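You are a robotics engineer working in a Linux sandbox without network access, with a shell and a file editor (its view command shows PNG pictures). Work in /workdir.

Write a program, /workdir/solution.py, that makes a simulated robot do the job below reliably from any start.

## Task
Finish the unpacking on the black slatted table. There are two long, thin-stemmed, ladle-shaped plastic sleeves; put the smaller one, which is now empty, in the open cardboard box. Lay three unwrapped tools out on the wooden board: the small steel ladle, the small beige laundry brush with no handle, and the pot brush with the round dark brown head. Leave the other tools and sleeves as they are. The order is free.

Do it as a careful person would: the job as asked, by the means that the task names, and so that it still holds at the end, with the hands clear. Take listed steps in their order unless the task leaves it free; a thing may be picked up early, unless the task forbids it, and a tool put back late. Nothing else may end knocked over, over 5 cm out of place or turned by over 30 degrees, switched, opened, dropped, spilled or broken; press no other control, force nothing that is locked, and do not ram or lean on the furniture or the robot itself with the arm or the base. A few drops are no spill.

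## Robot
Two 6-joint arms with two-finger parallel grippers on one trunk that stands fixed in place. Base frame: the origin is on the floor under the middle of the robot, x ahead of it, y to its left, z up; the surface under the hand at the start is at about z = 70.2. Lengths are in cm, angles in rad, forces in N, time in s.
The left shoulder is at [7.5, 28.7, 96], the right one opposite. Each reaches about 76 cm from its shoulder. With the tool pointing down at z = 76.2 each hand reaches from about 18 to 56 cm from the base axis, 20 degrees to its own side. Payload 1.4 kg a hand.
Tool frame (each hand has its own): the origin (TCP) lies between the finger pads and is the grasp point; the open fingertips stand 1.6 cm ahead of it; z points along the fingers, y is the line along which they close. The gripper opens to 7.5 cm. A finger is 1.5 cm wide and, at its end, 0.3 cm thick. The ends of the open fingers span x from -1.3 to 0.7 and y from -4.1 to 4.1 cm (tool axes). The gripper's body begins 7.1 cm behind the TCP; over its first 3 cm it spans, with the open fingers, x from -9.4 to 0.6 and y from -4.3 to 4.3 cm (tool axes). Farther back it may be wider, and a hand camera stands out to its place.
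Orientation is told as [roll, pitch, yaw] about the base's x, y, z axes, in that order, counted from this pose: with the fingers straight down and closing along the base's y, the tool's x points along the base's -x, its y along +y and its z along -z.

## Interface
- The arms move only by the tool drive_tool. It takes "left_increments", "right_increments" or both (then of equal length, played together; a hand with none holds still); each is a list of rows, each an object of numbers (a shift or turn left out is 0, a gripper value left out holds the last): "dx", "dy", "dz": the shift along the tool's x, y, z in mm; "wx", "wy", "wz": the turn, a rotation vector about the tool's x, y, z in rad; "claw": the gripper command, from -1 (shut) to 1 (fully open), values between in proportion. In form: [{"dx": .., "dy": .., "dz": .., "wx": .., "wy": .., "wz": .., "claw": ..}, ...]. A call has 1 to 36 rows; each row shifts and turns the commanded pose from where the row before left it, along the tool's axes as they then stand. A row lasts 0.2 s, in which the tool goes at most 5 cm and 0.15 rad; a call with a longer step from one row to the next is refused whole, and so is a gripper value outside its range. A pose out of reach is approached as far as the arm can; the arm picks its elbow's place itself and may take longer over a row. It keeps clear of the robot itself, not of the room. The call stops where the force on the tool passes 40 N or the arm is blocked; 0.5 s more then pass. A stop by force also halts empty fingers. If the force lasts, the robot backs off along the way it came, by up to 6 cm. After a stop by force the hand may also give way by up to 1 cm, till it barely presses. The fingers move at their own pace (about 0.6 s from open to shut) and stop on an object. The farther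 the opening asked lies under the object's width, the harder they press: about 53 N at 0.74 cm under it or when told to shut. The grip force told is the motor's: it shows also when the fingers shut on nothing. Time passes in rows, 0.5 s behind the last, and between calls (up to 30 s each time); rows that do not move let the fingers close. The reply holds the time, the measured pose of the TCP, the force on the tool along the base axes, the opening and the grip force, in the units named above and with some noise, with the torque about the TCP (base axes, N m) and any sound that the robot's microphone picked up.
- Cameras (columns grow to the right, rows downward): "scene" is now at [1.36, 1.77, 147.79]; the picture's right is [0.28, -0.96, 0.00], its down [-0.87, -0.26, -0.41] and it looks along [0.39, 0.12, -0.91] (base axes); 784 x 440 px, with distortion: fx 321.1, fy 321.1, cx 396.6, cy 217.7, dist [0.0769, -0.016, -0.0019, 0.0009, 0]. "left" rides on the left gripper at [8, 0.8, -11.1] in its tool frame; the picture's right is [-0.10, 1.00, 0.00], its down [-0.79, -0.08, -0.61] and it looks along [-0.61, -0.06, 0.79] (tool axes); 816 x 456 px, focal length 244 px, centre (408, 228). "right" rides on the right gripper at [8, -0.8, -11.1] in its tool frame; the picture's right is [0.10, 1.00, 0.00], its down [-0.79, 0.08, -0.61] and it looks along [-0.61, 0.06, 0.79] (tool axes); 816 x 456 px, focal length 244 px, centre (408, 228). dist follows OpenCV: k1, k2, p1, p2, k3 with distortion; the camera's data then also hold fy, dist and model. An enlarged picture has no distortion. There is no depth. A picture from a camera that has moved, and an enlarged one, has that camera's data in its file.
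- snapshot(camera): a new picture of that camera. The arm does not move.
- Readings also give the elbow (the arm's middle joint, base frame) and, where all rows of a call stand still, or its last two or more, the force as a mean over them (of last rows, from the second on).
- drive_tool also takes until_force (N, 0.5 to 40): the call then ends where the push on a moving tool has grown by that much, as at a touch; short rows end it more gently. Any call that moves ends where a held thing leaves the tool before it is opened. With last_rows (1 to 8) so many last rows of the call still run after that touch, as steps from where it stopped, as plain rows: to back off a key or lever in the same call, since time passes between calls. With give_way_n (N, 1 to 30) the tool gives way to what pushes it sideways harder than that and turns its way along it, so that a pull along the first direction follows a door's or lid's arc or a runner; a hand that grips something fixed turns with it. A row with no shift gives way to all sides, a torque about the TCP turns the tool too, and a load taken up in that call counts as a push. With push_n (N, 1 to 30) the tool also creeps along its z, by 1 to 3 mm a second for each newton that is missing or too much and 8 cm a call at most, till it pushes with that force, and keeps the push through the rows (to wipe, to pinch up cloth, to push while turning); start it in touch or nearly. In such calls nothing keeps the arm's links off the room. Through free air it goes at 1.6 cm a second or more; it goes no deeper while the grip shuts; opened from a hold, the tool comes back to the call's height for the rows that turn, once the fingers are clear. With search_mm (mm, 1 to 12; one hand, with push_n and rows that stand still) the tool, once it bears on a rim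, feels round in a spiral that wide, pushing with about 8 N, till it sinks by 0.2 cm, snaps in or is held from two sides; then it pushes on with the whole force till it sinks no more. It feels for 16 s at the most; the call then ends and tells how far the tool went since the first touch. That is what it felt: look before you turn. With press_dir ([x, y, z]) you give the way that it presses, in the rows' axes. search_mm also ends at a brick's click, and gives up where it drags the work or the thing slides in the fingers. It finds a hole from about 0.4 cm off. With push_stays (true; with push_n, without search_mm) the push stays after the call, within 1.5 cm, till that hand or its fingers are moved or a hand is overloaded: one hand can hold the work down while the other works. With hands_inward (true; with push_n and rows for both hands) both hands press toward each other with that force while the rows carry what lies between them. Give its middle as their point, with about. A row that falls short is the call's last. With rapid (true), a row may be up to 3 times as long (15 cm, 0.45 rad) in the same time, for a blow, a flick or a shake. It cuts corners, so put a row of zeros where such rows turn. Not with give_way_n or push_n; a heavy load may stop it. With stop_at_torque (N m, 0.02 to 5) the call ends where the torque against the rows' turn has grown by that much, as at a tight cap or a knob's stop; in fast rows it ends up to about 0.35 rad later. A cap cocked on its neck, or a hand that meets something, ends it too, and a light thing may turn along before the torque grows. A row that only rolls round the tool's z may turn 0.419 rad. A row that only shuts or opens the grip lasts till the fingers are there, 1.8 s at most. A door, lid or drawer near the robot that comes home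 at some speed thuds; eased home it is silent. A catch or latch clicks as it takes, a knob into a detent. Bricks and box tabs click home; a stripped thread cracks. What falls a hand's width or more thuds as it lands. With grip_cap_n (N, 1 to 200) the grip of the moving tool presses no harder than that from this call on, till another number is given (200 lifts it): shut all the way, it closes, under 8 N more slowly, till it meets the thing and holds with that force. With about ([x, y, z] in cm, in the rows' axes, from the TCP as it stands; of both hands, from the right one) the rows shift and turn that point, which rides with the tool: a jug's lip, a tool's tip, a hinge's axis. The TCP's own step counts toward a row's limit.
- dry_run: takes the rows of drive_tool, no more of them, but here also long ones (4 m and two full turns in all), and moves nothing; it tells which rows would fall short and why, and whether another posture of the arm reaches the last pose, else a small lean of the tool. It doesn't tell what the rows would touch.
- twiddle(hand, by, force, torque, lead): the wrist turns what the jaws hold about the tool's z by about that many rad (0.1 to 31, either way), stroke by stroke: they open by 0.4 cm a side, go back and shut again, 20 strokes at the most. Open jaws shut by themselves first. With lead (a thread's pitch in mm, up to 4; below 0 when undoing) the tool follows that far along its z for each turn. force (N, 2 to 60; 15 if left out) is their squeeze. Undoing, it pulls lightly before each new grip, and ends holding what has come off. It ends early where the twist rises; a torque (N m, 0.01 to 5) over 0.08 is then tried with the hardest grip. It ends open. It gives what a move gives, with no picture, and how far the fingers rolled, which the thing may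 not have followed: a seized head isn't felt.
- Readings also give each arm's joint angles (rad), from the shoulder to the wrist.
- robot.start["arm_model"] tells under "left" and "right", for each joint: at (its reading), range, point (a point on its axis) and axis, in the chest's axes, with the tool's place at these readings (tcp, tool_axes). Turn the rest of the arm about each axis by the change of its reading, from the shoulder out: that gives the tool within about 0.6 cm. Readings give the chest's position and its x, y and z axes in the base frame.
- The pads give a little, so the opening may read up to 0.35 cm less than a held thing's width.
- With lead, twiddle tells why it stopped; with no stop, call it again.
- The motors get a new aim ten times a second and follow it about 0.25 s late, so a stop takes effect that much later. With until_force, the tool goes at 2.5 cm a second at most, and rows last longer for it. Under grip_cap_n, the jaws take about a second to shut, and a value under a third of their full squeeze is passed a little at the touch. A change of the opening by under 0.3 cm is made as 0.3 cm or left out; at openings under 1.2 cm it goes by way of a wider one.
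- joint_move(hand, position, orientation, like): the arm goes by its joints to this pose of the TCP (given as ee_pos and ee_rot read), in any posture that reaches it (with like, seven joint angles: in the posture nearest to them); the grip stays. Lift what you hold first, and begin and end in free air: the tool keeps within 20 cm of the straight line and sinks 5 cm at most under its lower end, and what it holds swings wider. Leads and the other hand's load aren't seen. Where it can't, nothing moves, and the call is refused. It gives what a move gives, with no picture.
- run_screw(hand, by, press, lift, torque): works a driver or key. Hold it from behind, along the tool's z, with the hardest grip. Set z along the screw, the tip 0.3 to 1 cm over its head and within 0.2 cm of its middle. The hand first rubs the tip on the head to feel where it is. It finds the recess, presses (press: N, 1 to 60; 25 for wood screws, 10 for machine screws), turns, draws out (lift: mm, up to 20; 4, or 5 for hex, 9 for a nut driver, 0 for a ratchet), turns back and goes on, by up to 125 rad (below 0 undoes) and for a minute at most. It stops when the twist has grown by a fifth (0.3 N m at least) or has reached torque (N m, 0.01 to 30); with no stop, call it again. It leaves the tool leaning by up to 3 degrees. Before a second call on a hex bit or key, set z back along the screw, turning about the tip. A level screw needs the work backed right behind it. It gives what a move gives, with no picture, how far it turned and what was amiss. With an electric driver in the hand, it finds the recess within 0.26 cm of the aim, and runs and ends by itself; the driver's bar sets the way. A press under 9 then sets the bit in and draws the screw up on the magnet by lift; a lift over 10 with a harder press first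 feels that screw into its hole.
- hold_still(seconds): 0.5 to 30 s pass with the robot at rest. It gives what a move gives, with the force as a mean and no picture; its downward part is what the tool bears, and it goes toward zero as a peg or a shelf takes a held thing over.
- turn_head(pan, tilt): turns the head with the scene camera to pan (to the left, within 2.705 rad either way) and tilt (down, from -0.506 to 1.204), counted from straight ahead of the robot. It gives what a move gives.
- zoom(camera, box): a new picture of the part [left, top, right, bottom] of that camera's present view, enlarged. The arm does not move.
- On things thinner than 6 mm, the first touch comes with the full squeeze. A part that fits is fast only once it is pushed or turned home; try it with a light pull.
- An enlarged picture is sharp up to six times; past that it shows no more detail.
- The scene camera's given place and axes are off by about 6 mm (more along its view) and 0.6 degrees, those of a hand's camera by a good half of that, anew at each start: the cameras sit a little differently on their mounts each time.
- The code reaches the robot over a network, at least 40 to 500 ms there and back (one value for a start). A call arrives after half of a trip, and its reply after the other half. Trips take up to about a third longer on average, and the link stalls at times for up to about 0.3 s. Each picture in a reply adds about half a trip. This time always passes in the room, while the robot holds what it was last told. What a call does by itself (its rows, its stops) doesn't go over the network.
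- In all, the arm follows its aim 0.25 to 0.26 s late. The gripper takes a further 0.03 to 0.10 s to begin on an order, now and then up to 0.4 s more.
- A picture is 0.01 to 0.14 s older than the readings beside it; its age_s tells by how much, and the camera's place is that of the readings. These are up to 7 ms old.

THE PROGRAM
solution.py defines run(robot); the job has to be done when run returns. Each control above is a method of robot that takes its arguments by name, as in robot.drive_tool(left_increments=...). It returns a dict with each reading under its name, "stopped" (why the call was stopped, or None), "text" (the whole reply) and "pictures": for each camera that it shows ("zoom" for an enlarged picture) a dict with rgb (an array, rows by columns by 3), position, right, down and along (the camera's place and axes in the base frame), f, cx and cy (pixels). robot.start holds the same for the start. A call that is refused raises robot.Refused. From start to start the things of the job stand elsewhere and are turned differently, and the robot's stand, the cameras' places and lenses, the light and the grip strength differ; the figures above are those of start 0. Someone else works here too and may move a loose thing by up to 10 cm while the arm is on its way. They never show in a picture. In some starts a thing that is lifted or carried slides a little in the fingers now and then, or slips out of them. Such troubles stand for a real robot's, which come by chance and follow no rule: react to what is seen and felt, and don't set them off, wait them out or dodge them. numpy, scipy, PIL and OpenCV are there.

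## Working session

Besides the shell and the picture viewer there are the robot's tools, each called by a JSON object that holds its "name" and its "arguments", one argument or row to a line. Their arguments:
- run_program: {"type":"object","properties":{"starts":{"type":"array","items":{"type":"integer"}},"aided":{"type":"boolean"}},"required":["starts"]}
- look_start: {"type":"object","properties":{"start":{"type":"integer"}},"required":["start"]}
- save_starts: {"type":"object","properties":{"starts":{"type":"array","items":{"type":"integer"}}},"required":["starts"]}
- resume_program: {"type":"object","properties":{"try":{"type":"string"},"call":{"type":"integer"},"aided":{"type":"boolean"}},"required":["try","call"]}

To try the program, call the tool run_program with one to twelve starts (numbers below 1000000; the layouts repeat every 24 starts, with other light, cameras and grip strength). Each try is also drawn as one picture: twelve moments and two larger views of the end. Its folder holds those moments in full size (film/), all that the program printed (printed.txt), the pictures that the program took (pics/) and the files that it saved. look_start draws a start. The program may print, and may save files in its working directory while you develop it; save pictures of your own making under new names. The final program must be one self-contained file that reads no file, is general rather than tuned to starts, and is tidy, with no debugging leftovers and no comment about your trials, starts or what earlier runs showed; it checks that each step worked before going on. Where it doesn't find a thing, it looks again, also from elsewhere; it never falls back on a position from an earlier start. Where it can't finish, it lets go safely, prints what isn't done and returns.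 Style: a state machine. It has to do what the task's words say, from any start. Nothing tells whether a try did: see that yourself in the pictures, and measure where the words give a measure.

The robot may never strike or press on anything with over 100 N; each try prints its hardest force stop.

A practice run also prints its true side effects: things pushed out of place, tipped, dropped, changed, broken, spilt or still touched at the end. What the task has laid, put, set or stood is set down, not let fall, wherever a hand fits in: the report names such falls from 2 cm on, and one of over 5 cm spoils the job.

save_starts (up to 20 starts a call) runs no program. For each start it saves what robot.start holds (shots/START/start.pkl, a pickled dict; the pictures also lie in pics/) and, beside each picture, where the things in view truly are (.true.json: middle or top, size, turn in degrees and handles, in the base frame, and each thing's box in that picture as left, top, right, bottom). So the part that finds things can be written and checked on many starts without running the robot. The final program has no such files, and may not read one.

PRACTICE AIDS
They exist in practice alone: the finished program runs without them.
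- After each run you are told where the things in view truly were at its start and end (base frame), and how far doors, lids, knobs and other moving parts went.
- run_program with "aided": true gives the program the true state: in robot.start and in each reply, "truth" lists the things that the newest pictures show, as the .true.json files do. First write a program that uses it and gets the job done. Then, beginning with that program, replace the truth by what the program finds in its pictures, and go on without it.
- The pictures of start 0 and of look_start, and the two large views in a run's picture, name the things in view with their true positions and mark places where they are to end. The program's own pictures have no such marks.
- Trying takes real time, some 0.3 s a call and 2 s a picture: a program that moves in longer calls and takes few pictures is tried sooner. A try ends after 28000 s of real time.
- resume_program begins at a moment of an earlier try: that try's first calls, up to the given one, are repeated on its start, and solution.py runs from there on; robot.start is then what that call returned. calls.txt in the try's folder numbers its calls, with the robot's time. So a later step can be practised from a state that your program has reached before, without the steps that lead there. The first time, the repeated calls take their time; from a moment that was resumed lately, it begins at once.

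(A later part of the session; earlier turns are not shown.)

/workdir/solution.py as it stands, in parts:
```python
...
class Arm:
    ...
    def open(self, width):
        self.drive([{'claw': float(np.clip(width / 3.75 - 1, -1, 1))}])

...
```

```bash
cd /workdir/dev; cat m4.py
```

```text
# ------------------------------------------------------------------ what is where

class World:
    """The poses of the known things, and a map of everything else on the table."""

    ROBOT = np.array(row_of_posts((PLATE[0] - 1, -41), (PLATE[0] - 1, 41), 1, PLATE[2] + 0.5)
                     + [(0, y, 15, PLATE[2] + 0.5) for y in (-27, -14, 0, 14, 27)]
                     + [(6, y, 6.5, 125) for y in (-30, 30)] + [(0, 0, 6, 160)], float)

    def __init__(self):
        self.poses = {}
        self.laid = set()    # the things that the robot has laid down flat
        self.fallen = set()  # the tools that have slipped from the hand and are yet to be laid down
        self.clutter = np.zeros((0, 4))
        self.table = self.bare = None

    def support(self, pose):
        """The height of what lies under a place: the board, the box's floor or the table."""
        for name, size, height in (('board', BOARD, BOARD_TOP), ('box', BOX, BOX_FLOOR)):
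            if name in self.poses and (abs(self.poses[name].inward(pose.at)[:2]) < size[:2]).all():
                return height
        return TABLE

    def may_be_propped(self, name):
        return name == 'pot brush' and name not in self.laid

    def restings(self, eye, name, pose):
        """The ways a thing could lie that would be seen where this pose is."""
        if name not in GRIPS:
            return [pose]
        ways = []
        for way in [dict(z=self.support(pose), pitch=0.0)] + [PROPPED] * self.may_be_propped(name):
            x, y = flatten(eye, pose.at + 1.5 * UP, way['z'] + 1.5)
            ways.append(pose._replace(x=x, y=y, **way))
        return ways

    def best_of(self, pictures, name, guesses):
        eye = pictures[0]['position']
        fits = [refine(pictures, name, way) for guess in guesses for way in self.restings(eye, name, guess)]
        return max(fits, key=lambda fit: fit[0])

    def find(self, pictures, name, around=None, reach=14.0, lenience=0.0):
        """Look where the thing was last, then all round; note and return its pose, or None."""
        if name == 'sleeve' and white_in_box(pictures, self.poses['box']) > 8:
            self.poses[name] = self.poses['box']._replace(z=BOX_FLOOR)
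            return self.poses[name]
        sure = MODELS[name].sure - lenience
        last = self.poses.get(name)
        score, pose = self.best_of(pictures, name, [last]) if last else (0, None)
        if score < sure + 0.08:
            guess = around or last
            guesses = [guess] + [guess._replace(**PROPPED)] * (self.may_be_propped(name) and not guess.pitch)
            others = [other for guess in guesses for other in hunt(pictures, name, guess, reach)]
            score, pose = max((score, pose), self.best_of(pictures, name, others), key=lambda fit: fit[0])
        if score < sure:
            return None
        self.poses[name] = pose
        return pose

    def has_moved(self, pictures, name):
        """Whether a thing, though partly hidden, fits clearly better elsewhere; if so, note where."""
        old = self.poses[name]
        stays, _ = map_around(pictures, name, old, 4, 0.15).match(name, old, [old.yaw], 0.9, blur=1.5)[0]
        score, new = self.best_of(pictures, name, hunt(pictures, name, old, 12)[:2])
        if score < max(stays + 0.1, 0.35) or new.distance(old) < 1.5:
            return False
        self.poses[name] = new = new._replace(yaw=old.yaw + wrap(new.yaw - old.yaw, np.pi))
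        for rider, pose in self.poses.items():
            if pose.z == (BOARD_TOP if name == 'board' else BOX_FLOOR):
                x, y, _ = new.outward(old.inward(pose.at))
                self.poses[rider] = pose._replace(x=x, y=y, yaw=pose.yaw + new.yaw - old.yaw)
        return True

    def map_table(self, pictures, middle):
        """Tell the bare black table from whatever else shows besides the known things."""
        view = self.table = Map(pictures, middle.at[:2] - 60, middle.at[:2] + 60, TABLE + 0.8, 0.4)
        value = view.rgb.max(-1)
        busy = np.uint8(value > max(60, 2.3 * np.percentile(value[view.seen > 0], 20)))
        busy = cv2.morphologyEx(busy, cv2.MORPH_OPEN, np.ones((3, 3)))
        known, hidden = np.zeros_like(busy), np.uint8(view.seen == 0)
        for name, pose in self.poses.items():
            for _, points in MODELS[name].parts:
                fill_hull(hidden if name in ('box', 'cup') else known, view.cells(pose.outward(points)), 1)
        busy[cv2.dilate(known | hidden, np.ones((5, 5))) > 0] = 0
        rows, columns = np.nonzero(busy[::2, ::2])
        places = view.low + np.column_stack([columns, rows]) * 2 * view.cell
        self.clutter = np.column_stack([places, np.tile([0.4, TABLE], (len(places), 1))])
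        self.bare = cv2.distanceTransform(1 - (busy | hidden), cv2.DIST_L2, 5) * view.cell

    def obstacles(self, without, clutter_height):
        known = [posts_of(name, pose) for name, pose in self.poses.items() if name != without]
        return np.vstack([self.ROBOT, self.clutter + [0, 0, 0, clutter_height]] + known)

    def elbow_room(self, name, places):
        """For rows of x, y, yaw: how much bare table would be left all round the thing lying there."""
        posts = np.array(MODELS[name].posts)
        discs = spread_out(posts, places)
        cells = (discs - self.table.low) / self.table.cell
        bare = self.bare.copy()
        for other, pose in self.poses.items():
            if other != name:
                cover = np.ones(bare.shape, np.uint8)
                for x, y, radius, _ in posts_of(other, pose):
                    centre = np.round(((x, y) - self.table.low) / self.table.cell).astype(int)
                    cv2.circle(cover, tuple(centre.tolist()), round(radius / self.table.cell), 0, -1)
                bare = np.minimum(bare, cv2.distanceTransform(cover, cv2.DIST_L2, 5) * self.table.cell)
        return (map_coordinates(bare, [cells[..., 1], cells[..., 0]], order=1) - posts[:, 2]).min(-1)

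    def in_place(self, name):
        pose = self.poses.get(name)
        if pose is None or name in self.fallen:
            return False
        if name == 'sleeve':
            return pose.z == BOX_FLOOR
        earlier = [other for other in TOOLS[:TOOLS.index(name)] if self.in_place(other)]
        return (inset(name, pose, self.poses['board'], BOARD) > -1.2
                and all(gap(posts_of(name, pose), posts_of(o, self.poses[o])) > -1.0 for o in earlier))


def spread_out(posts, places):
    """The middles of a thing's posts for each row of x, y, yaw."""
    turned = (posts[:, 0] + 1j * posts[:, 1]) * np.exp(1j * places[..., 2:3])
    return np.stack([places[..., :1] + turned.real, places[..., 1:2] + turned.imag], -1)


# ------------------------------------------------------------------ planning

# A hold: the arm, where along the thing it grips, its heading from the thing's axis, and its lean.
Hold = namedtuple('Hold', 'arm place heading lean')
Plan = namedtuple('Plan', 'merit name hold target drag', defaults=(False,))
LEANS = np.radians([-20, -10, 0, 10, 20, 28, 35, 41, 46, 50, 54])
FEASIBLE = 0.1
DRAG_HEIGHT, DRAG_OPENING = 4.1, 3.2


def hold_frame(name, pose, hold, drag=False):
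    height = DRAG_HEIGHT if drag else GRIPS[name].height
    return pose.outward([hold.place, 0, height]), tool_axes(pose.yaw + hold.heading, hold.lean)


def hand_pucks(frame, opening):
    """The hand as upright cylinders: rows of x, y, radius, bottom, and the clearance wanted."""
    half = opening / 2
    pair = [(0.3, half + 0.1, 1.2, 0.45, 1), (-0.9, half + 0.1, 1.2, 0.45, 1),
            (-0.5, half + 0.3, -2, 1, 1.5), (-2.2, half + 0.3, -2, 1, 1.5),
            (-1, half + 1, -5.5, 1.7, 2), (-4.5, half + 1, -5.5, 1.7, 2),
            (-1.6, 3.2, -9, 2.3, 2.5), (-7.2, 3.2, -9, 2.3, 2.5)]
    single = [(-4.4, 0, -14, 4, 3), (-4.4, 0, -21, 4.5, 3), (-9, 0, -19, 3.5, 3),
              (3.5, 0, -11.1, 1, 3), (8, 0, -11.1, 1.8, 3)]
    balls = np.array([(x, s * y, z, r, want) for x, y, z, r, want in pair for s in (1, -1)] + single)
    centres = frame[0] + balls[:, :3] @ frame[1].T
    bottoms = centres[:, 2] - balls[:, 3]
    bottoms[:4] += 0.8    # the fingertips are meant to come close to what a thing lies on
    return np.column_stack([centres[:, :2], balls[:, 3], bottoms, balls[:, 4]])


def load_pucks(name, pose):
    posts = np.array(MODELS[name].posts, float)
    bottoms = pose.outward(posts[:, :3] * [1, 1, 0])
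    return np.column_stack([bottoms[:, :2], posts[:, 2], bottoms[:, 2] - GRIPS[name].droop,
                            np.full(len(posts), 3)])


def room(pucks, posts):
    """The least clearance, as a share of what is wanted; heights are known twice as well as places."""
    near = posts[np.hypot(*(posts[:, :2] - pucks[0, :2]).T) < 26 + posts[:, 2]]
    beside = cdist(pucks[:, :2], near[:, :2]) - pucks[:, 2:3] - near[:, 2]
    clearance = np.maximum(beside, 2 * (pucks[:, 3:4] - near[:, 3])).min(1, initial=99)
    return (np.minimum(clearance, 2 * (pucks[:, 3] - TABLE)) / pucks[:, 4]).min()


class Planner:
    """Chooses how to move one thing in the world as it now stands."""

    def __init__(self, world, arms, name):
        self.world, self.arms, self.name = world, arms, name
        self.grip = GRIPS[name]
        self.posts = world.obstacles(without=name, clutter_height=2.2)
        self.targets = self.places_in_box() if name == 'sleeve' else self.places_on_board()

    def comfort(self, arm, frame, opening):
        ease = arm.ease(frame)
        return min(ease, room(hand_pucks(frame, opening), self.posts)) if ease > 0 else ease

    def holds(self, pose):
        """The feasible ways to take the thing, as (comfort, flaw, hold), best first."""
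        found, own = [], posts_of(self.name, pose)
        for arm, place, skew, flip, lean in product(self.arms, self.grip.places, self.grip.skews, (0, np.pi), LEANS):
            hold = Hold(arm, place, skew + flip, lean)
            frame = hold_frame(self.name, pose, hold)
            comfort = self.comfort(arm, frame, self.grip.opening)
            if comfort > FEASIBLE and room(hand_pucks(frame, 0)[-2:], own) > FEASIBLE:
                flaw = 0.1 * self.grip.places.index(place) + 1.5 * abs(skew) + 0.25 * abs(lean - 0.15)
                found.append((comfort, flaw, hold))
        return sorted(found, key=lambda option: option[1] - option[0])

    def pair_up(self, pose, holds, targets):
        """The best plan from some holds and some (worth, target), or None."""
        best = None
        for (comfort, flaw, hold), (worth, target) in product(holds, targets):
            if best and comfort - flaw + worth <= best.merit:
                continue
            frame = ride(hold_frame(self.name, pose, hold), pose, target)
            least = min(comfort, self.comfort(hold.arm, frame, self.grip.release - 0.5))
            if least > FEASIBLE and (not best or least - flaw + worth > best.merit):
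                best = Plan(least - flaw + worth, self.name, hold, target)
        return best

    def places_in_box(self):
        box, found = self.world.poses['box'], []
        for x, y, skew, flip in product((0, -1.5, 1.5, -2.8, 2.8), (0, -2, 2), (0, -0.25, 0.25), (0, np.pi)):
            target = Pose(*box.outward([x, y, 0])[:2], box.yaw + skew + flip, BOX_FLOOR)
            spare = inset(self.name, target, box, BOX)
            if spare > 1.2:
                found += [(0.1 * (min(spare, 3.5) - 3.5) - 0.3 * abs(pitch), target._replace(pitch=pitch))
                          for pitch in (0, -0.2, 0.2, -0.4, 0.4)]
        return sorted(found, key=lambda option: -option[0])

    def places_on_board(self):
        """Places for this tool that leave the most room for all three, by many random climbs at once."""
        board, poses = self.world.poses['board'], self.world.poses
        rng, count = np.random.default_rng(0), 160
        places, strides = {}, {}
        for name in TOOLS:
            yaw = poses[name].yaw - board.yaw if name in poses else 0.0
            if name != self.name and self.world.in_place(name):
                places[name], strides[name] = np.tile([*board.inward(poses[name].at)[:2], yaw], (count, 1)), 0
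            elif name == 'laundry brush':
                places[name], strides[name] = rng.uniform(-1, 1, (count, 3)) * [8, 4, np.pi], [1, 1, 0]
            else:
                along = [0, 0, np.round(wrap(yaw) / np.pi) * np.pi]
                places[name], strides[name] = rng.uniform(-1, 1, (count, 3)) * [2, 5, 0.3] + along, [1, 1, 0.08]
        posts = {name: np.array(MODELS[name].posts) for name in TOOLS}

        def slack(places):
            discs = {name: spread_out(posts[name], places[name]) for name in TOOLS}
            gaps = [((BOARD[:2] - abs(discs[name])).min(-1) - posts[name][:, 2]).min(-1) + 0.3 for name in TOOLS]
            for a, b in zip(TOOLS, TOOLS[1:] + TOOLS[:1]):
                apart = np.linalg.norm(discs[a][:, :, None] - discs[b][:, None], axis=-1)
                gaps.append((apart - posts[a][:, 2:3] - posts[b][:, 2]).min((1, 2)))
            return -np.log(np.exp(-3 * np.array(gaps)).sum(0)) / 3

        value = slack(places)
        for stride in np.geomspace(1.5, 0.08, 250):
            tried = {name: places[name] + stride * rng.normal(size=(count, 3)) * strides[name] for name in TOOLS}
            new = slack(tried)
            for name in TOOLS:
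                places[name][new > value] = tried[name][new > value]
            value = np.maximum(value, new)
        return [(0.7 * (value[k] - value.max()),
                 Pose(*board.outward([*places[self.name][k, :2], 0])[:2],
                      board.yaw + places[self.name][k, 2], BOARD_TOP))
                for k in np.argsort(-value)[:80] if value[k] > value.max() - 1.2]

    def direct(self, pose):
        return self.pair_up(pose, self.holds(pose)[:24], self.targets)

    def bare_spots(self, yaws, cost):
        """Poses on bare table, cheapest first; cost takes rows of x, y, yaw."""
        places = np.array(list(product(range(10, 75, 2), range(-75, 76, 2), yaws)), float)
        spare = self.world.elbow_room(self.name, places)
        places, spare = places[spare > 1.5], spare[spare > 1.5]
        costs = cost(places) - 0.2 * np.minimum(spare, 4)
        return [(-costs[k], Pose(*places[k])) for k in np.argsort(costs)]

    def first_that_helps(self, plans):
        """Of plans that end on the table, an early one from which the thing can go straight to its place."""
        pairs = ((plan, self.direct(plan.target)) for plan in islice(filter(None, plans), 40))
        helpful = islice((pair for pair in pairs if pair[1]), 6)
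        return max(helpful, key=lambda pair: pair[0].merit + pair[1].merit, default=(None,))[0]

    def relay(self, pose, holds):
        """Put the thing down where it can be taken anew, by the other hand if need be."""
        home = self.world.poses['box' if self.name == 'sleeve' else 'board']
        spots = self.bare_spots(np.arange(0, 2 * np.pi, np.pi / 12),
                                lambda p: 0.01 * np.hypot(p[:, 0] - home.x, p[:, 1] - home.y)
                                + 0.3 * abs(wrap(p[:, 2] - home.yaw, np.pi)))
        plans = (self.pair_up(pose, holds[:6], [spot]) for spot in spots[:1500] if spot[1].distance(pose) > 3)
        return self.first_that_helps(plan for plan in plans if plan and plan.merit - spots[0][0] > -0.3)

    def drag_to(self, pose, spot):
        path = [Pose(*place) for place in np.linspace(pose[:3], spot[:3], 6)]
        spare = self.world.elbow_room(self.name, np.array(path)[:, :3])
        if spare[1:].min() < min(1.0, spare[0]):
            return None
        best = None
        for arm, slant, lean in product(self.arms, (0, -0.35, 0.35), LEANS[4:9]):
            heading = np.arctan2(*(path[2].at - arm.shoulder)[1::-1]) + slant - path[2].yaw
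            hold = Hold(arm, 0, heading, lean)
            if arm.ease(hold_frame(self.name, pose, hold, True)) > FEASIBLE:
                comfort = min(self.comfort(arm, hold_frame(self.name, p, hold, True), DRAG_OPENING) for p in path)
                merit = comfort - 0.2 * (abs(slant) + lean)
                if comfort > 0.4 and (not best or merit > best.merit):
                    best = Plan(merit, self.name, hold, spot, True)
        return best

    def drag(self, pose):
        """Draw the flat brush under the fingertips to where they can get round it."""
        spots = self.bare_spots(pose.yaw + np.array([0, -0.35, 0.35, -0.7, 0.7]),
                                lambda p: 0.04 * np.hypot(p[:, 0] - pose.x, p[:, 1] - pose.y)
                                + 0.3 * abs(p[:, 2] - pose.yaw))
        handy = (spot for _, spot in spots[:1500] if spot.distance(pose) > 3 and any(
            arm.ease(moved(hold_frame(self.name, spot, Hold(arm, 0, flip, lean)), 2 * level(spot.yaw + flip))) == 1
            for arm, flip, lean in product(self.arms, (0, np.pi), LEANS[2:7:2])))
        return self.first_that_helps(self.drag_to(pose, spot) for spot in handy)

    def plan(self):
        pose = self.world.poses[self.name]
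        holds = self.holds(pose)
        direct = self.pair_up(pose, holds[:24], self.targets)
        if self.name == 'laundry brush' and pose.z == TABLE and not (direct and direct.merit > 0.25):
            return self.drag(pose) or direct or self.relay(pose, holds)
        return direct or self.relay(pose, holds)


def out_from_under_plate(pucks):
    """The shortest level shift that takes the pucks clear of the plate that carries the arms."""
    depths = np.add(PLATE[:2], 3) + pucks[:, 2:3] - abs(pucks[:, :2])
    ahead, aside = depths[(depths > 0).all(1)].max(0, initial=0)
    return np.array([ahead, 0, 0] if ahead <= aside else [0, aside * np.sign(pucks[0, 1]), 0])


def route(world, arm, goal, load=None):
    """Joints up, across and down to a frame, as low as clears everything; load is (name, pose, frame)."""
    posts = world.obstacles(without=load and load[0], clutter_height=6)
    goal, best = arm.reckoned(goal), None

    def carried(frame):
        name, pose, taken = load
        pucks = load_pucks(name, pose)
        pucks[:, [0, 1, 3]] = frame[0] + (pucks[:, [0, 1, 3]] - taken[0]) @ taken[1] @ frame[1].T
        return pucks

    def clearance(joints):
        frame = arm.real(arm.forward(joints))
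        pucks = np.vstack([hand_pucks(frame, arm.opening) - [0, 0, 0, 1, 0]] + ([carried(frame)] if load else []))
        pucks[:, 4] = 4.5
        return room(pucks, posts)

    start, lead = arm.aim, []
    if load and start[0][2] < PLATE[2] and (way_out := out_from_under_plate(carried(arm.real(start)))).any():
        lifted = moved(start, UP * max(0, TABLE + 7 - start[0][2]))
        lead = arm.line(start, lifted[0] - start[0]) + arm.line(lifted, way_out)
        start = moved(lifted, way_out)
    for height in range(78, 101, 2):
        rise = arm.line(start, UP * max(0, height - start[0][2]))
        fall = arm.line(goal, UP * max(0, height - goal[0][2]))[::-1] + [arm.nearest(goal)]
        across = list(np.linspace(rise[-1], fall[0], 25))
        least = min(map(clearance, across))
        if not best or least > best[0]:
            best = least, lead + rise + across + fall
        if least >= 1:
            break
    return best[1]
```

```bash
cd /workdir/dev; cat m5.py; cat tail.py; cat mk.sh br.sh lg.sh t6.py
```

```text
# ------------------------------------------------------------------ the state machine

class Job:
    """Each state is a method that does one step, checks it and returns the next state."""

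    ORDER = ('laundry brush', 'ladle', 'sleeve', 'pot brush')
    TRIES = 8          # moves begun for any one thing
    TROUBLES = 25      # interruptions in all
    PARKED = 1.2       # the swing at which an arm is out of the way and out of sight

    def __init__(self, robot):
        self.robot = robot
        self.arms = [Arm(robot, 'left'), Arm(robot, 'right')]
        self.head = Head(robot)
        self.world = World()
        self.tries, self.scouted = Counter(), Counter()
        self.troubles = 0
        self.plan = None
        self.seen = None    # the pose of the thing that is being taken, as the hand sees it
        self.load = None    # while a thing is held: (name, its pose as taken, the hand's frame then)
        self.swing = 0.0    # how far it has swung down in the fingers since
        self.middle = None

    def run(self):
        state = self.begin
        while state:
            try:
                state = state()
            except (Interrupted, self.robot.Refused) as trouble:
                print('Interrupted in %s: %s' % (state.__name__, trouble))
                self.troubles += 1
                if self.troubles > self.TROUBLES + 3:
                    state = self.report
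                else:
                    state = self.recover if self.troubles < self.TROUBLES else self.finish

    @property
    def arm(self):
        return self.plan.hold.arm

    def travel(self, arm, frame):
        arm.follow(route(self.world, arm, frame, self.load))

    def park(self, but=None):
        for arm in self.arms:
            home = arm.forward(arm.stance(arm.side * self.PARKED))
            if arm is not but and np.linalg.norm(arm.aim[0] - home[0]) > 1:
                self.travel(arm, arm.real(home))

    # -- getting to know the place

    def begin(self):
        for arm in self.arms:
            if arm.read[0][2] < 96:
                arm.unfold()
        self.park()
        return self.orient

    def orient(self):
        """Turn the head until the board and the box are found, then face the work."""
        poses = self.world.poses
        for pan in (0.0, -0.7, 0.7, -1.4, 1.4):
            self.head.face(pan)
            view = [self.head.corrected(self.head.raw_overview())]
            for name in ('board', 'box'):
                if name not in poses:
                    self.world.find(view, name, Pose(*55 * level(pan)[:2], 0), 55)
            if 'board' in poses and 'box' in poses:
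                self.head.face(np.arctan2(*(poses['board'].at + poses['box'].at)[1::-1]))
                self.middle = Pose(*52 * level(self.head.pan)[:2], 0)
                return self.calibrate
        return self.finish

    def calibrate(self):
        """Show the board or the box to each hand and both to the head, and bring the views to agree."""
        poses, shots = self.world.poses, []
        for arm in self.arms:
            name = min(('board', 'box'), key=lambda n: np.linalg.norm(poses[n].at - arm.shoulder))
            pose, size = poses[name], BOARD if name == 'board' else BOX
            offset = (pose.at - arm.shoulder)[:2]
            heading, distance = np.arctan2(*offset[::-1]), np.linalg.norm(offset)
            if distance > 75:
                continue
            depth = abs(level(heading - pose.yaw)[:2]) @ size[:2]
            lean = 0.7 * ramp(distance, 45, 70)
            above = pose.at + (size[2] + 12) * UP - (depth - 7) * level(heading)
            arm.open(5.0)
            self.travel(arm, (above, tool_axes(heading, lean)))
            picture = arm.raw_picture()
            arm.mount = -midway_of_fingers(picture, arm.read, arm.opening)
            shots.append((arm, name, picture, arm.read, refine([picture], name, refine([picture], name, pose)[1])[1]))
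            self.park()
        before = dict(poses)
        self.head.raw_overview()
        for name in ('board', 'box'):
            picture = self.head.raw_close_up(poses[name].at + 4 * UP)
            seen = self.world.find([self.head.corrected(p) for p in (self.head.wide, picture)], name)
            if not seen or seen.distance(before[name]) > 2:
                raise Interrupted('the %s has moved' % name)
            shots.append((self.head, name, picture, None, seen))
        poses.update(calibrate(self.head, self.arms, {name: poses[name] for name in ('board', 'box')}, shots))
        return self.survey

    def survey(self):
        """With the arms out of the way, find everything anew."""
        self.park()
        pictures = self.head.pictures()
        for name in MODELS:
            if not self.world.find(pictures, name, self.middle, 55) and name in GRIPS:
                self.world.poses.pop(name, None)
        self.world.map_table(pictures, self.middle)
        return self.choose

    def scout(self):
        """Look for what the head can't see with the hand cameras, from all round."""
        missing = [name for name in self.ORDER if name not in self.world.poses]
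        self.scouted.update(missing)
        for arm in self.arms:
            arm.open(7.5)
            for swing in (1.2, 0.4, -0.3, -0.9):
                self.travel(arm, arm.forward(arm.stance(arm.side * swing)))
                picture = arm.picture()
                below = Pose(*arm.frame[0][:2], 0)
                missing = [name for name in missing if not self.world.find([picture], name, below, 30)]
                if not missing:
                    break
            self.park()
            if not missing:
                break
        return self.choose

    # -- deciding

    def choose(self):
        todo = [name for name in self.ORDER if not self.world.in_place(name)]
        if any(name not in self.world.poses and self.scouted[name] < 3 for name in todo):
            return self.scout
        return self.approach if any(self.adopt_plan(name) for name in todo) else self.finish

    def adopt_plan(self, name):
        ready = name in self.world.poses and self.tries[name] < self.TRIES
        plan = ready and Planner(self.world, self.arms, name).plan()
        if plan:
            self.plan = plan
            self.tries[name] += 1
        return plan

    def replan(self):
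        """Find a place for what the hand holds: its goal if that can be reached, else bare table."""
        name, pose, _ = self.load
        self.tries[name] += 1
        if self.tries[name] > self.TRIES + 2:
            return self.finish
        planner = Planner(self.world, self.arms, name)
        holds = [(1, 0, self.plan.hold)]
        plan = not self.swing and planner.pair_up(pose, holds, planner.targets) or planner.relay(pose, holds)
        self.plan = plan or self.plan._replace(target=pose)
        return self.carry

    # -- moving one thing

    def pick_frame(self, height=0.0):
        plan = self.plan
        return moved(hold_frame(plan.name, self.seen, plan.hold, plan.drag), height * UP)

    def put_frame(self, height=0.0):
        _, pose, frame = self.load
        return moved(ride(frame, pose, self.plan.target), height * UP)

    def approach(self):
        self.seen = self.world.poses[self.plan.name]
        self.park(but=self.arm)
        self.arm.open(7.5)
        self.travel(self.arm, self.pick_frame(6.0))
        return self.align

    def look_closely(self):
        """Find the thing in the hand's picture; the brushes are bulky enough to show their height too."""
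        name, picture = self.plan.name, self.arm.picture()
        found = self.world.find([picture], name, lenience=0.12)
        if not found:
            raise Interrupted('the hand does not see the %s' % name)
        if name == 'laundry brush':    # it looks nearly round from here
            found = found._replace(yaw=self.seen.yaw)
        self.seen = fit_in_space(picture, name, found) if name.endswith('brush') else found
        self.world.poses[name] = self.seen._replace(z=found.z, pitch=found.pitch)

    def align(self):
        """Come down over the thing in steps, looking at it from the hand each time."""
        name, planned = self.plan.name, self.seen
        for step, height in enumerate((6.0, 3.4, 3.4, 3.4)):
            expected = self.seen
            self.arm.settle(self.pick_frame(height), tries=3 if step else 1)
            self.look_closely()
            found = self.world.poses[name]
            if found.distance(planned) > 4 or abs(wrap(found.yaw - planned.yaw)) > 0.4 or found.z != planned.z:
                return self.choose
            if self.arm.ease(self.pick_frame()) < -0.25 and self.adopt_plan(name):
                return self.approach
            if step and self.seen.distance(expected) < 0.6:
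                break
        self.arm.settle(self.pick_frame(3.4))
        return self.drag if self.plan.drag else self.grasp

    def grasp(self):
        name, arm, grip = self.plan.name, self.arm, GRIPS[self.plan.name]
        goal = self.pick_frame()
        arm.open(grip.opening)
        arm.settle(goal, tries=5, within=0.25)
        off = arm.frame[0] - goal[0]
        if off[2] > 1.1:
            raise Interrupted('the fingers did not get down round the %s' % name)
        arm.relax()
        arm.shut(grip.force)
        if not grip.widths[0] < arm.opening < grip.widths[1]:
            raise Interrupted('the fingers closed to %.1f cm on the %s' % (arm.opening, name))
        sideways = goal[1][:, 1]
        taken = self.seen._replace(z=self.world.poses[name].z)
        self.load = name, taken, moved(goal, off - (off @ sideways) * sideways)
        arm.top_pace = LADEN_PACE
        return self.carry

    def drag(self):
        """Press lightly on the brush and draw it over the table."""
        name, arm, target = self.plan.name, self.arm, self.plan.target
        pose, start = self.seen, self.pick_frame()
        arm.open(DRAG_OPENING)
        arm.settle(moved(start, 1.2 * UP))
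        height = arm.frame[0][2]
        for pressed in np.arange(1, 8) * 0.6:
            arm.nudge(-0.6 * UP)
            if pressed - (height - arm.frame[0][2]) > 1.2 and arm.frame[0][2] < start[0][2] + 0.7:
                break
        shift = (target.at - pose.at) * [1, 1, 0]
        arm.nudge(shift * (1 + 1.5 / np.linalg.norm(shift)), wrap(target.yaw - pose.yaw) * UP)
        arm.nudge(5 * UP - 0.7 * shift / np.linalg.norm(shift))
        self.world.poses[name] = target
        return self.survey

    def holding(self):
        low, high = GRIPS[self.load[0]].widths
        return low < self.arm.opening < high + 0.5

    def retake(self):
        """Put back what resists being lifted and close the fingers on it anew."""
        self.tries[self.plan.name] += 1
        self.arm.settle(self.pick_frame(), tries=2, within=0.3)
        self.load, self.arm.top_pace = None, FREE_PACE
        return self.grasp

    def carry(self):
        name = self.plan.name
        hover = self.put_frame(17.0 if name == 'pot brush' or self.plan.target.z == BOX_FLOOR else 5.0)
        self.travel(self.arm, hover)
        if not self.holding():
            raise Interrupted('the %s is no longer in the hand' % name)
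        if self.swing:
            return self.lay_down
        if name == 'pot brush' and self.has_swung() or self.destination_moved():
            return self.replan
        return self.set_down

    def has_swung(self):
        """Look whether the pot brush hangs head down in the fingers; if so, note how it is held now."""
        (name, pose, taken), now, hold = self.load, self.arm.frame, self.plan.hold
        picture = reposed(self.arm.picture(), now[0], taken[1] @ now[1].T, taken[0] - now[0])
        self.swing, place = swing_of_pot_brush(picture, pose, hold.place)
        self.load = name, pose, moved(taken, (place - hold.place) * pose.axes[:, 0])
        self.plan = self.plan._replace(hold=hold._replace(place=place))
        return self.swing > 0

    def destination_moved(self):
        """Look whether the board or box under the target is still where it was."""
        if self.plan.target.z not in (BOX_FLOOR, BOARD_TOP):
            return False
        picture = self.head.corrected(self.head.raw_overview())
        self.arm.blot_out(picture)
        return self.world.has_moved([picture], 'box' if self.plan.name == 'sleeve' else 'board')

    def lay_down(self):
        """Stand the hanging brush on its head, then draw the handle back and down till it lies flat."""
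        arm, target, (position, axes) = self.arm, self.plan.target, self.put_frame()
        rim, across = target.outward([7.6, 0, 0.9]), level(target.yaw - np.pi / 2)
        righting = np.clip(self.swing - 1.2, 0, 0.6)
        frames = [(rim + turn(share * (righting - self.swing) * across) @ (position - rim) - 0.7 * share * UP,
                   turn(share * righting * across) @ axes) for share in np.linspace(1, 0, 16)]
        self.travel(arm, moved(frames[0], 3 * UP))
        arm.follow([arm.nearest(arm.reckoned(frame)) for frame in frames], FINE_PACE)
        self.swing = 0.0
        return self.set_down

    def set_down(self):
        name, arm = self.plan.name, self.arm
        if self.plan.target.z == BOX_FLOOR:
            arm.settle(self.put_frame(15.0), tries=1, within=0.5)
        arm.settle(self.put_frame(2.0), tries=2, within=0.3)
        arm.settle(self.put_frame(-0.3), tries=4, within=0.3)
        arm.relax()
        if self.destination_moved():
            return self.replan
        if arm.frame[0][2] > self.put_frame()[0][2] + 1.7:
            raise Interrupted('the %s does not come down to its place' % name)
        self.let_go()
        self.world.poses[name] = self.plan.target
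        self.world.laid.add(name)
        self.world.fallen.discard(name)
        return self.survey

    def let_go(self):
        self.load, self.swing, self.arm.top_pace = None, 0.0, FREE_PACE
        self.arm.open(GRIPS[self.plan.name].release)
        self.arm.nudge(4 * UP)

    # -- trouble and the end

    def recover(self):
        if self.middle is None:
            return self.begin
        if self.world.table is None:
            self.park()
            return self.calibrate
        if self.load:
            self.arm.shut(GRIPS[self.plan.name].force)
            if self.holding():
                self.arm.top_pace = max(CREEP_PACE, self.arm.top_pace / 4)
                barely_lifted = np.linalg.norm(self.arm.frame[0] - self.load[2][0]) < 6
                if barely_lifted and self.tries[self.plan.name] < self.TRIES:
                    return self.retake
                self.arm.nudge(2 * UP)
                return self.replan
            self.world.fallen |= {self.plan.name} & set(TOOLS)
        if self.plan:
            self.let_go()
        return self.survey

    def finish(self):
        """Put back what is still held and take the hands away."""
        if self.load:
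            self.plan = self.plan._replace(target=self.load[1])
            self.travel(self.arm, self.put_frame(0.3))
            self.let_go()
        self.park()
        return self.report

    def report(self):
        ready = 'board' in self.world.poses and 'box' in self.world.poses
        left = [name for name in self.ORDER if not (ready and self.world.in_place(name))]
        print('Not done: %s.' % ', '.join(left) if left else 'Done: the sleeve is in the box, the tools on the board.')


def run(robot):
    Job(robot).run()


# ---- dev logging
import pickle as _pk, time as _tm
_N={'board':'wooden board','box':'dispatch carton','sleeve':'sauce ladle sleeve','ladle':'sauce ladle','laundry brush':'laundry brush','pot brush':'coir pot brush','cup':'paper cup'}
class _Spy:
    def __init__(s,r): s._r=r; s.start=r.start; s.Refused=r.Refused; s.truth={}; s.t=0; s.calls=0; s.t0=_tm.time(); s.see(r.start)
    def see(s,r):
        s.t=r.get('time',s.t)
        for t in r.get('truth') or []:
            if t['name']=='laundry brush' and any(u['name']=='laundry brush sleeve' and np.hypot(*np.subtract(u['centre'],t['centre'])[:2])<2.5 for u in r['truth']): continue
            s.truth[t['name']]=t
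        return r
    def __getattr__(s,k):
        def f(**kw):
            if s.t>1100 or _tm.time()-s.t0>2400: raise RuntimeError('watchdog')
            s.calls+=1; r=s.see(getattr(s._r,k)(**kw))
            if 'out of reach' in r.get('text',''): _log('TEXT',[l for l in r['text'].split('\n') if 'out of reach' in l][0][:200])
            return r
        return f
_L=[];_P=[];_S=[None];_pics={}
def _log(*a): _L.append('%3d %5.1f '%(_S[0].calls,_S[0].t)+' '.join(str(x) for x in a))
def _f(v,d=1): return '['+' '.join('%.*f'%(d,x) for x in v)+']'
def _terr(name,pose):
    t=_S[0].truth.get(_N[name])
    if not t or not pose: return ''
    c=np.array(t['centre'][:2]); y=np.radians(t.get('yaw',0))
    if name=='sleeve':
        k=np.array(t['corners']); a=(k[0]+k[1])/2; b=(k[2]+k[3])/2; c=((a+b)/2)[:2]; y=np.arctan2(*(a-b)[1::-1])
    if name=='pot brush' and t['tilt']>10: c=c+.47*level(y)[:2]
    return 'err '+_f([*(pose.at[:2]-c),np.degrees(wrap(pose.yaw-y,MODELS[name].period))])
def _keep(p):
    k=id(p['rgb'])
    if k not in _pics: _pics[k]=(p['rgb'],len(_pics),cv2.imencode('.jpg',p['rgb'],[1,95])[1],cv2.imencode('.png',p['clear'])[1])
    return {**{a:b for a,b in p.items() if a not in('rgb','clear')},'id':_pics[k][1]}
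def _patch():
    f0=World.find; b0=World.best_of; sc=[]
    def best_of(s,*a): r=b0(s,*a); sc.append(round(r[0],2)); return r
    def find(s,pictures,name,*a,**k):
        sc.clear(); last=s.poses.get(name); ps=dict(s.poses); r=f0(s,pictures,name,*a,**k)
        _P.append(dict(pics=[_keep(p) for p in pictures],name=name,last=last and tuple(last),found=r and tuple(r),truth=dict(_S[0].truth),poses={n:tuple(p) for n,p in ps.items()}))
        _log('  find#%d'%(len(_P)-1),'hand' if pictures[0]['position'][2]<135 else 'head',name,sc,r and _f([r.x,r.y,np.degrees(r.yaw),r.z]),_terr(name,r)); return r
    World.find=find; World.best_of=best_of
    s0=Arm.settle
    def settle(s,goal,*a,**k):
        s0(s,goal,*a,**k); p,R=s.frame; _log('    settle',_f(goal[0]),'off tool-xy/z',_f([(p-goal[0])@np.cross(goal[1][:,1],UP),(p-goal[0])@goal[1][:,1],(p-goal[0])[2]],2),'rot',_f(np.degrees(turn_between(goal[1],R))),'lag',_f(s.read[0]-s.aim[0]))
    Arm.settle=settle
    m0=World.has_moved
    def hm(s,pictures,name):
        sc.clear(); last=s.poses[name]; st=map_around(pictures,name,last,4,.15).match(name,last,[last.yaw],.9,blur=1.5)[0][0]; r=m0(s,pictures,name); n=s.poses[name]
        _P.append(dict(pics=[_keep(p) for p in pictures],name=name,last=tuple(last),found=tuple(n),truth=dict(_S[0].truth),poses={}))
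        _log('  moved#%d'%(len(_P)-1),name,'stays %.2f'%st,sc,'MOVED' if r else '',_terr(name,n)); return r
    World.has_moved=hm
    w0=swing_of_pot_brush
    def sw(p,pose,place):
        r=w0(p,pose,place); _P.append(dict(pics=[_keep(p)],name='swing',last=tuple(pose),found=r,place=place,truth=dict(_S[0].truth))); t=_S[0].truth.get(_N['pot brush']) or {}
        _log('  swing#%d'%(len(_P)-1),_f([np.degrees(r[0]),r[1]]),'true tilt',t.get('tilt')); return r
    globals()['swing_of_pot_brush']=sw
    g0=fit_in_space
    def fis(p,n,f): g=g0(p,n,f); _log('  fit',_f([g.x,g.y,np.degrees(g.yaw),g.z,np.degrees(g.pitch)]),_terr(n,g)); return g
    globals()['fit_in_space']=fis
    h0=Arm.shut
    def shut(s,f): h0(s,f); _log('    shut',s.opening)
    Arm.shut=shut
    for n in 'begin orient calibrate survey scout choose replan approach align grasp drag retake carry lay_down set_down recover finish'.split():
        def mk(n,g):
            def st(s):
                t=_tm.process_time(); _log(n.upper()); r=g(s)
                if n in('choose','replan','align') and s.plan and r.__name__ in('approach','carry'):
                    p=s.plan; _log('  plan',p.name,'drag' if p.drag else '',p.hold.arm.hand,'merit %.2f place %.1f head %.0f lean %.0f'%(p.merit,p.hold.place,np.degrees(p.hold.heading),np.degrees(p.hold.lean)),'->',_f([p.target.x,p.target.y,np.degrees(wrap(p.target.yaw)),p.target.z]),'cpu %.1f'%(_tm.process_time()-t))
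                if n=='calibrate':
                    _log('  head',_f(s.head.offset[:3]),_f(np.degrees(s.head.offset[3:]),2),*[a.hand+_f(a.shift,2)+_f(np.degrees(a.twist))+'%.2f'%a.mount for a in s.arms],*[k+_terr(k,s.world.poses[k]) for k in('board','box')])
                return r
            st.__name__=n; return st
        setattr(Job,n,mk(n,getattr(Job,n)))
    c0=calibrate
    def cal(head,arms,poses,shots):
        _P.append(dict(name='cal',poses={n:tuple(p) for n,p in poses.items()},truth=dict(_S[0].truth),mounts=[a.mount for a in arms],wide=_keep(head.wide),shots=[('head' if o is head else o.hand,n,_keep(p),r,tuple(f)) for o,n,p,r,f in shots]))
        return c0(head,arms,poses,shots)
    globals()['calibrate']=cal
def run(robot):
    _S[0]=_Spy(robot); _patch(); pr=print
    globals()['print']=lambda *a:(_log('PRINT',*a),pr(*a))
    try: Job(_S[0]).run()
    finally:
        _log('real %.0f s'%(_tm.time()-_S[0].t0)); open('log.txt','w').write('\n'.join(_L)+'\n'); _pk.dump((_P,{v[1]:v[2:] for v in _pics.values()}),open('finds.pkl','wb'))
cd /workdir/dev; cat m1.py m2.py m3.py m4.py m5.py > m.py
if [ "$1" = final ]; then cp m.py ../solution.py; else cat m.py tail.py > ../solution.py; fi
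# brief
grep -E "plan|PRINT|swing|MOVED|real|shut|TEXT|SCOUT|head \[" /workdir/runs/$1/log.txt | sed 's/  */ /g' | cut -c1-${2:-190}
# usage: lg.sh run from to  (call range)
awk -v a=${2:-0} -v b=${3:-9999} '$1>=a && $1<=b' /workdir/runs/$1/log.txt | grep -v "head \(board\|box\|cup\)" | sed 's/off tool-xy\/z/off/; s/  */ /g' | cut -c1-${4:-150}
from fv import *
import json,time,m
for f in sorted(glob.glob('/workdir/runs/03[23]_start3/pics/1*_left.png')):
    j=json.load(open(f[:-3]+'json')); p={**j,'rgb':cv2.imread(f)[:,:,::-1].copy()}
    p.update({a:np.array(p[a],float) for a in('position','right','down','along')}); p['clear']=np.full(p['rgb'].shape[:2],255,np.uint8); p['cast']=colour_cast(p['rgb'])
    C=np.array([[-.10,1,0],[-.79,-.08,-.61],[-.61,-.06,.79]]).T; R=np.column_stack([p['right'],p['down'],p['along']])@np.linalg.inv(C); u,_,v=np.linalg.svd(R); R=u@v; now=p['position']-R@[8,.8,-11.1],R
    half=.92
    body = [(x, y, z) for x in (0.6, -4) for y in (-5.5, 5.5) for z in (-6.6, -12)]
    fingers = [[(0.5, s * half, 1.7), (0.5, s * (half + 0.5), 1.7), (-1.4, s * (half - 0.2), 1.7),(0.7, s * (half + 3.2), -6.2), (0.7, s * (half - 0.2), -7), (-6, s * (half - 0.2), -6)] for s in (1, -1)]
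    for piece in [body] + fingers: fill_hull(p['clear'], project(p, now[0] + np.array(piece) @ R.T), 0)
    pose=Pose(73.2,22.7,np.radians(16.7),72.9,np.radians(15.7)); taken=hold_frame('pot brush',pose,Hold(None,-3.5,0,np.radians(46)))
    q=reposed(p,now[0],taken[1]@now[1].T,taken[0]-now[0]); t=time.time(); a,pl=swing_of_pot_brush(q,pose,-3.5)
    lean=np.degrees(np.arccos(-R[2,2])); print(f[14:],'swing %.0f place %.1f -> tilt %.0f'%(np.degrees(a),pl,np.degrees(a)-(lean-30.3)),'%.2fs'%(time.time()-t))
```

```bash
cd /workdir/dev; python3 t6.py; cat sh.py; ls /workdir/runs/033_start3/pics | tail -20; python3 sh.py 033_start3 2 1 178_left 180_left
```

```text
032_start3/pics/161_left.png swing 95 place -4.1 -> tilt 93 0.06s
033_start3/pics/159_left.png swing 0 place -3.5 -> tilt -14 0.08s
033_start3/pics/161_left.png swing 0 place -3.5 -> tilt -13 0.08s
033_start3/pics/163_left.png swing 0 place -3.5 -> tilt -13 0.08s
033_start3/pics/165_left.png swing 0 place -3.5 -> tilt -13 0.07s
033_start3/pics/167_left.png swing 0 place -3.5 -> tilt -13 0.07s
033_start3/pics/170_left.png swing 0 place -3.5 -> tilt -13 0.04s
033_start3/pics/172_left.png swing 139 place -6.5 -> tilt 126 0.04s
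033_start3/pics/174_left.png swing 139 place -6.5 -> tilt 126 0.04s
033_start3/pics/176_left.png swing 139 place -6.5 -> tilt 125 0.04s
033_start3/pics/178_left.png swing 0 place -3.5 -> tilt -14 0.06s
033_start3/pics/180_left.png swing 0 place -3.5 -> tilt -14 0.04s
# usage: sh.py run cols scale pic...
import sys,cv2,glob,numpy as np
from util import sheet
run,cols,sc=sys.argv[1],int(sys.argv[2]),float(sys.argv[3]); ims=[]
for a in sys.argv[4:]:
    f=(glob.glob(f'/workdir/runs/{run}/pics/{a}*.png') or glob.glob(f'/workdir/runs/{run}/{a}*.png'))[0]
    im=np.uint8(255*(cv2.imread(f)[:,:,::-1]/255)**.75).copy(); cv2.putText(im,a,(2,22),0,.8,(255,255,0),2); ims.append(im)
sheet(ims,'a',cols,sc)
161_left.json
161_left.png
163_left.json
163_left.png
165_left.json
165_left.png
167_left.json
167_left.png
170_left.json
170_left.png
172_left.json
172_left.png
174_left.json
174_left.png
176_left.json
176_left.png
178_left.json
178_left.png
180_left.json
180_left.png
```

```bash
cd /workdir/dev; python3 sh.py 033_start3 2 0.8 170_left 172_left 178_left 180_left; ls ../pics/a.png pics/a.png 2>/dev/null; cat util.py | head -30
```

```text
../pics/a.png
import pickle,cv2,numpy as np,glob
np.set_printoptions(precision=2,suppress=True,linewidth=160)
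def load(run):
    L=pickle.load(open(glob.glob(f'/workdir/runs/{run}/**/log.pkl',recursive=True)[0],'rb'))
    for e in L:
        if 'pic' in e: e['pic']['rgb']=cv2.imdecode(e['pic'].pop('jpg'),1)
    return L
def proj(p,P):
    d=np.asarray(P,float)-p['position']; z=d@p['along']; x,y=(d@p['right'])/z,(d@p['down'])/z
    if 'dist' in p:
        k=p['dist']; r2=x*x+y*y; g=1+k[0]*r2+k[1]*r2*r2
        x,y=x*g+2*k[2]*x*y+k[3]*(r2+2*x*x),y*g+k[2]*(r2+2*y*y)+2*k[3]*x*y
    return np.stack([p['cx']+p['f']*x,p['cy']+p.get('fy',p['f'])*y],-1)
def rect(t,z,size=None):
    a=np.radians(t['yaw']); u=np.array([np.cos(a),np.sin(a),0]); v=np.array([-u[1],u[0],0]); c=np.array([*t['centre'][:2],z]); s=size or t['size']
    return np.array([c+u*s[0]/2*i+v*s[1]/2*j for i,j in((1,1),(1,-1),(-1,-1),(-1,1))])
def sheet(ims,name,cols=2,scale=1):
    h=max(i.shape[0] for i in ims); w=max(i.shape[1] for i in ims)
    ims=[np.pad(i if i.ndim==3 else np.dstack([i]*3),((0,h-i.shape[0]),(0,w-i.shape[1]),(0,0))) for i in ims]
    while len(ims)%cols: ims.append(ims[0]*0)
    S=np.vstack([np.hstack(ims[i:i+cols]) for i in range(0,len(ims),cols)])
    if scale!=1: S=cv2.resize(S,None,fx=scale,fy=scale,interpolation=cv2.INTER_AREA)
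    cv2.imwrite(f'/workdir/pics/{name}.png',np.ascontiguousarray(S[:,:,::-1]))
def ortho(p,c,z,half,res=.05,yaw=0):
    g=np.arange(-half[0],half[0],res); k=np.arange(-half[1],half[1],res)
    U,V=np.meshgrid(g,-k); a=np.radians(yaw)
    P=np.stack([c[0]+U*np.cos(a)-V*np.sin(a),c[1]+U*np.sin(a)+V*np.cos(a),U*0+z],-1)
    m=proj(p,P).astype(np.float32)
    im=cv2.remap(p['rgb'],m[...,0],m[...,1],cv2.INTER_LINEAR).copy()
    for x in range(-int(half[0]),int(half[0])+1):
```

View /workdir/pics/a.png

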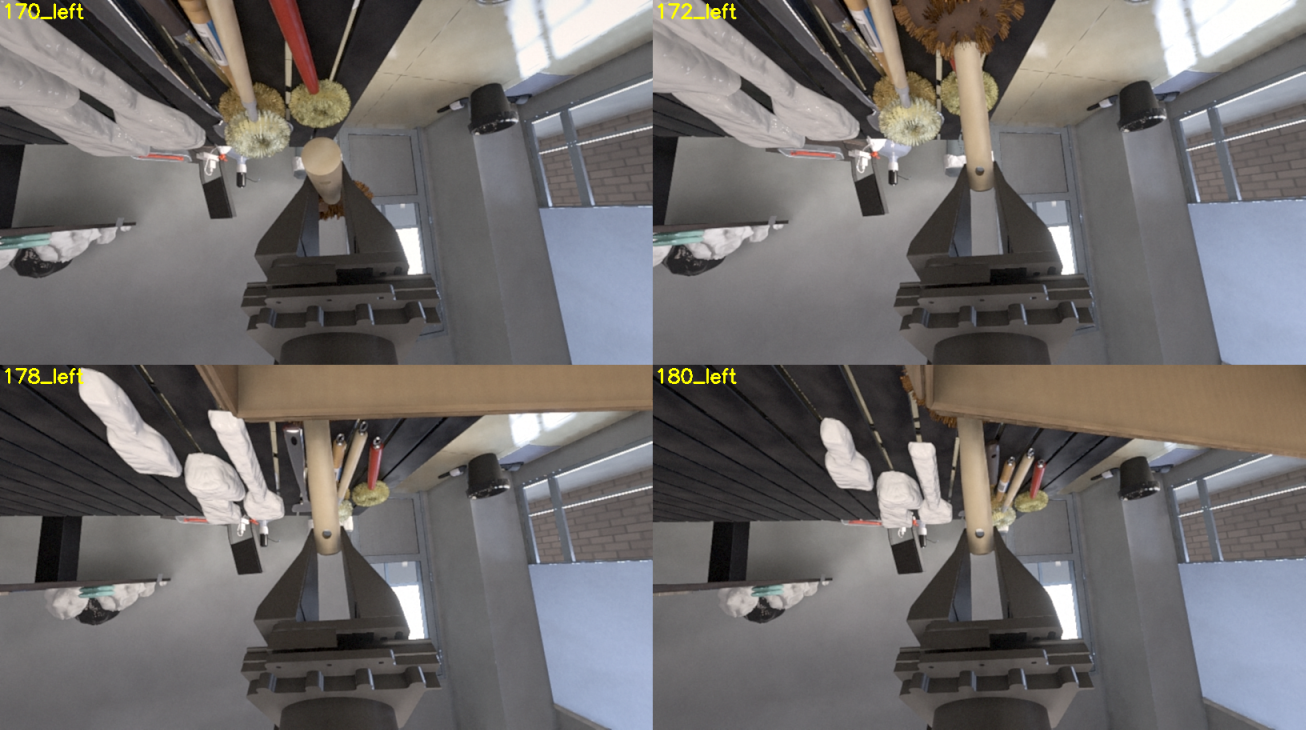

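```bash
cd /workdir/dev; sh mk.sh; python3 -c "import ast;ast.parse(open('../solution.py').read())"
```

```text
(no output)
```

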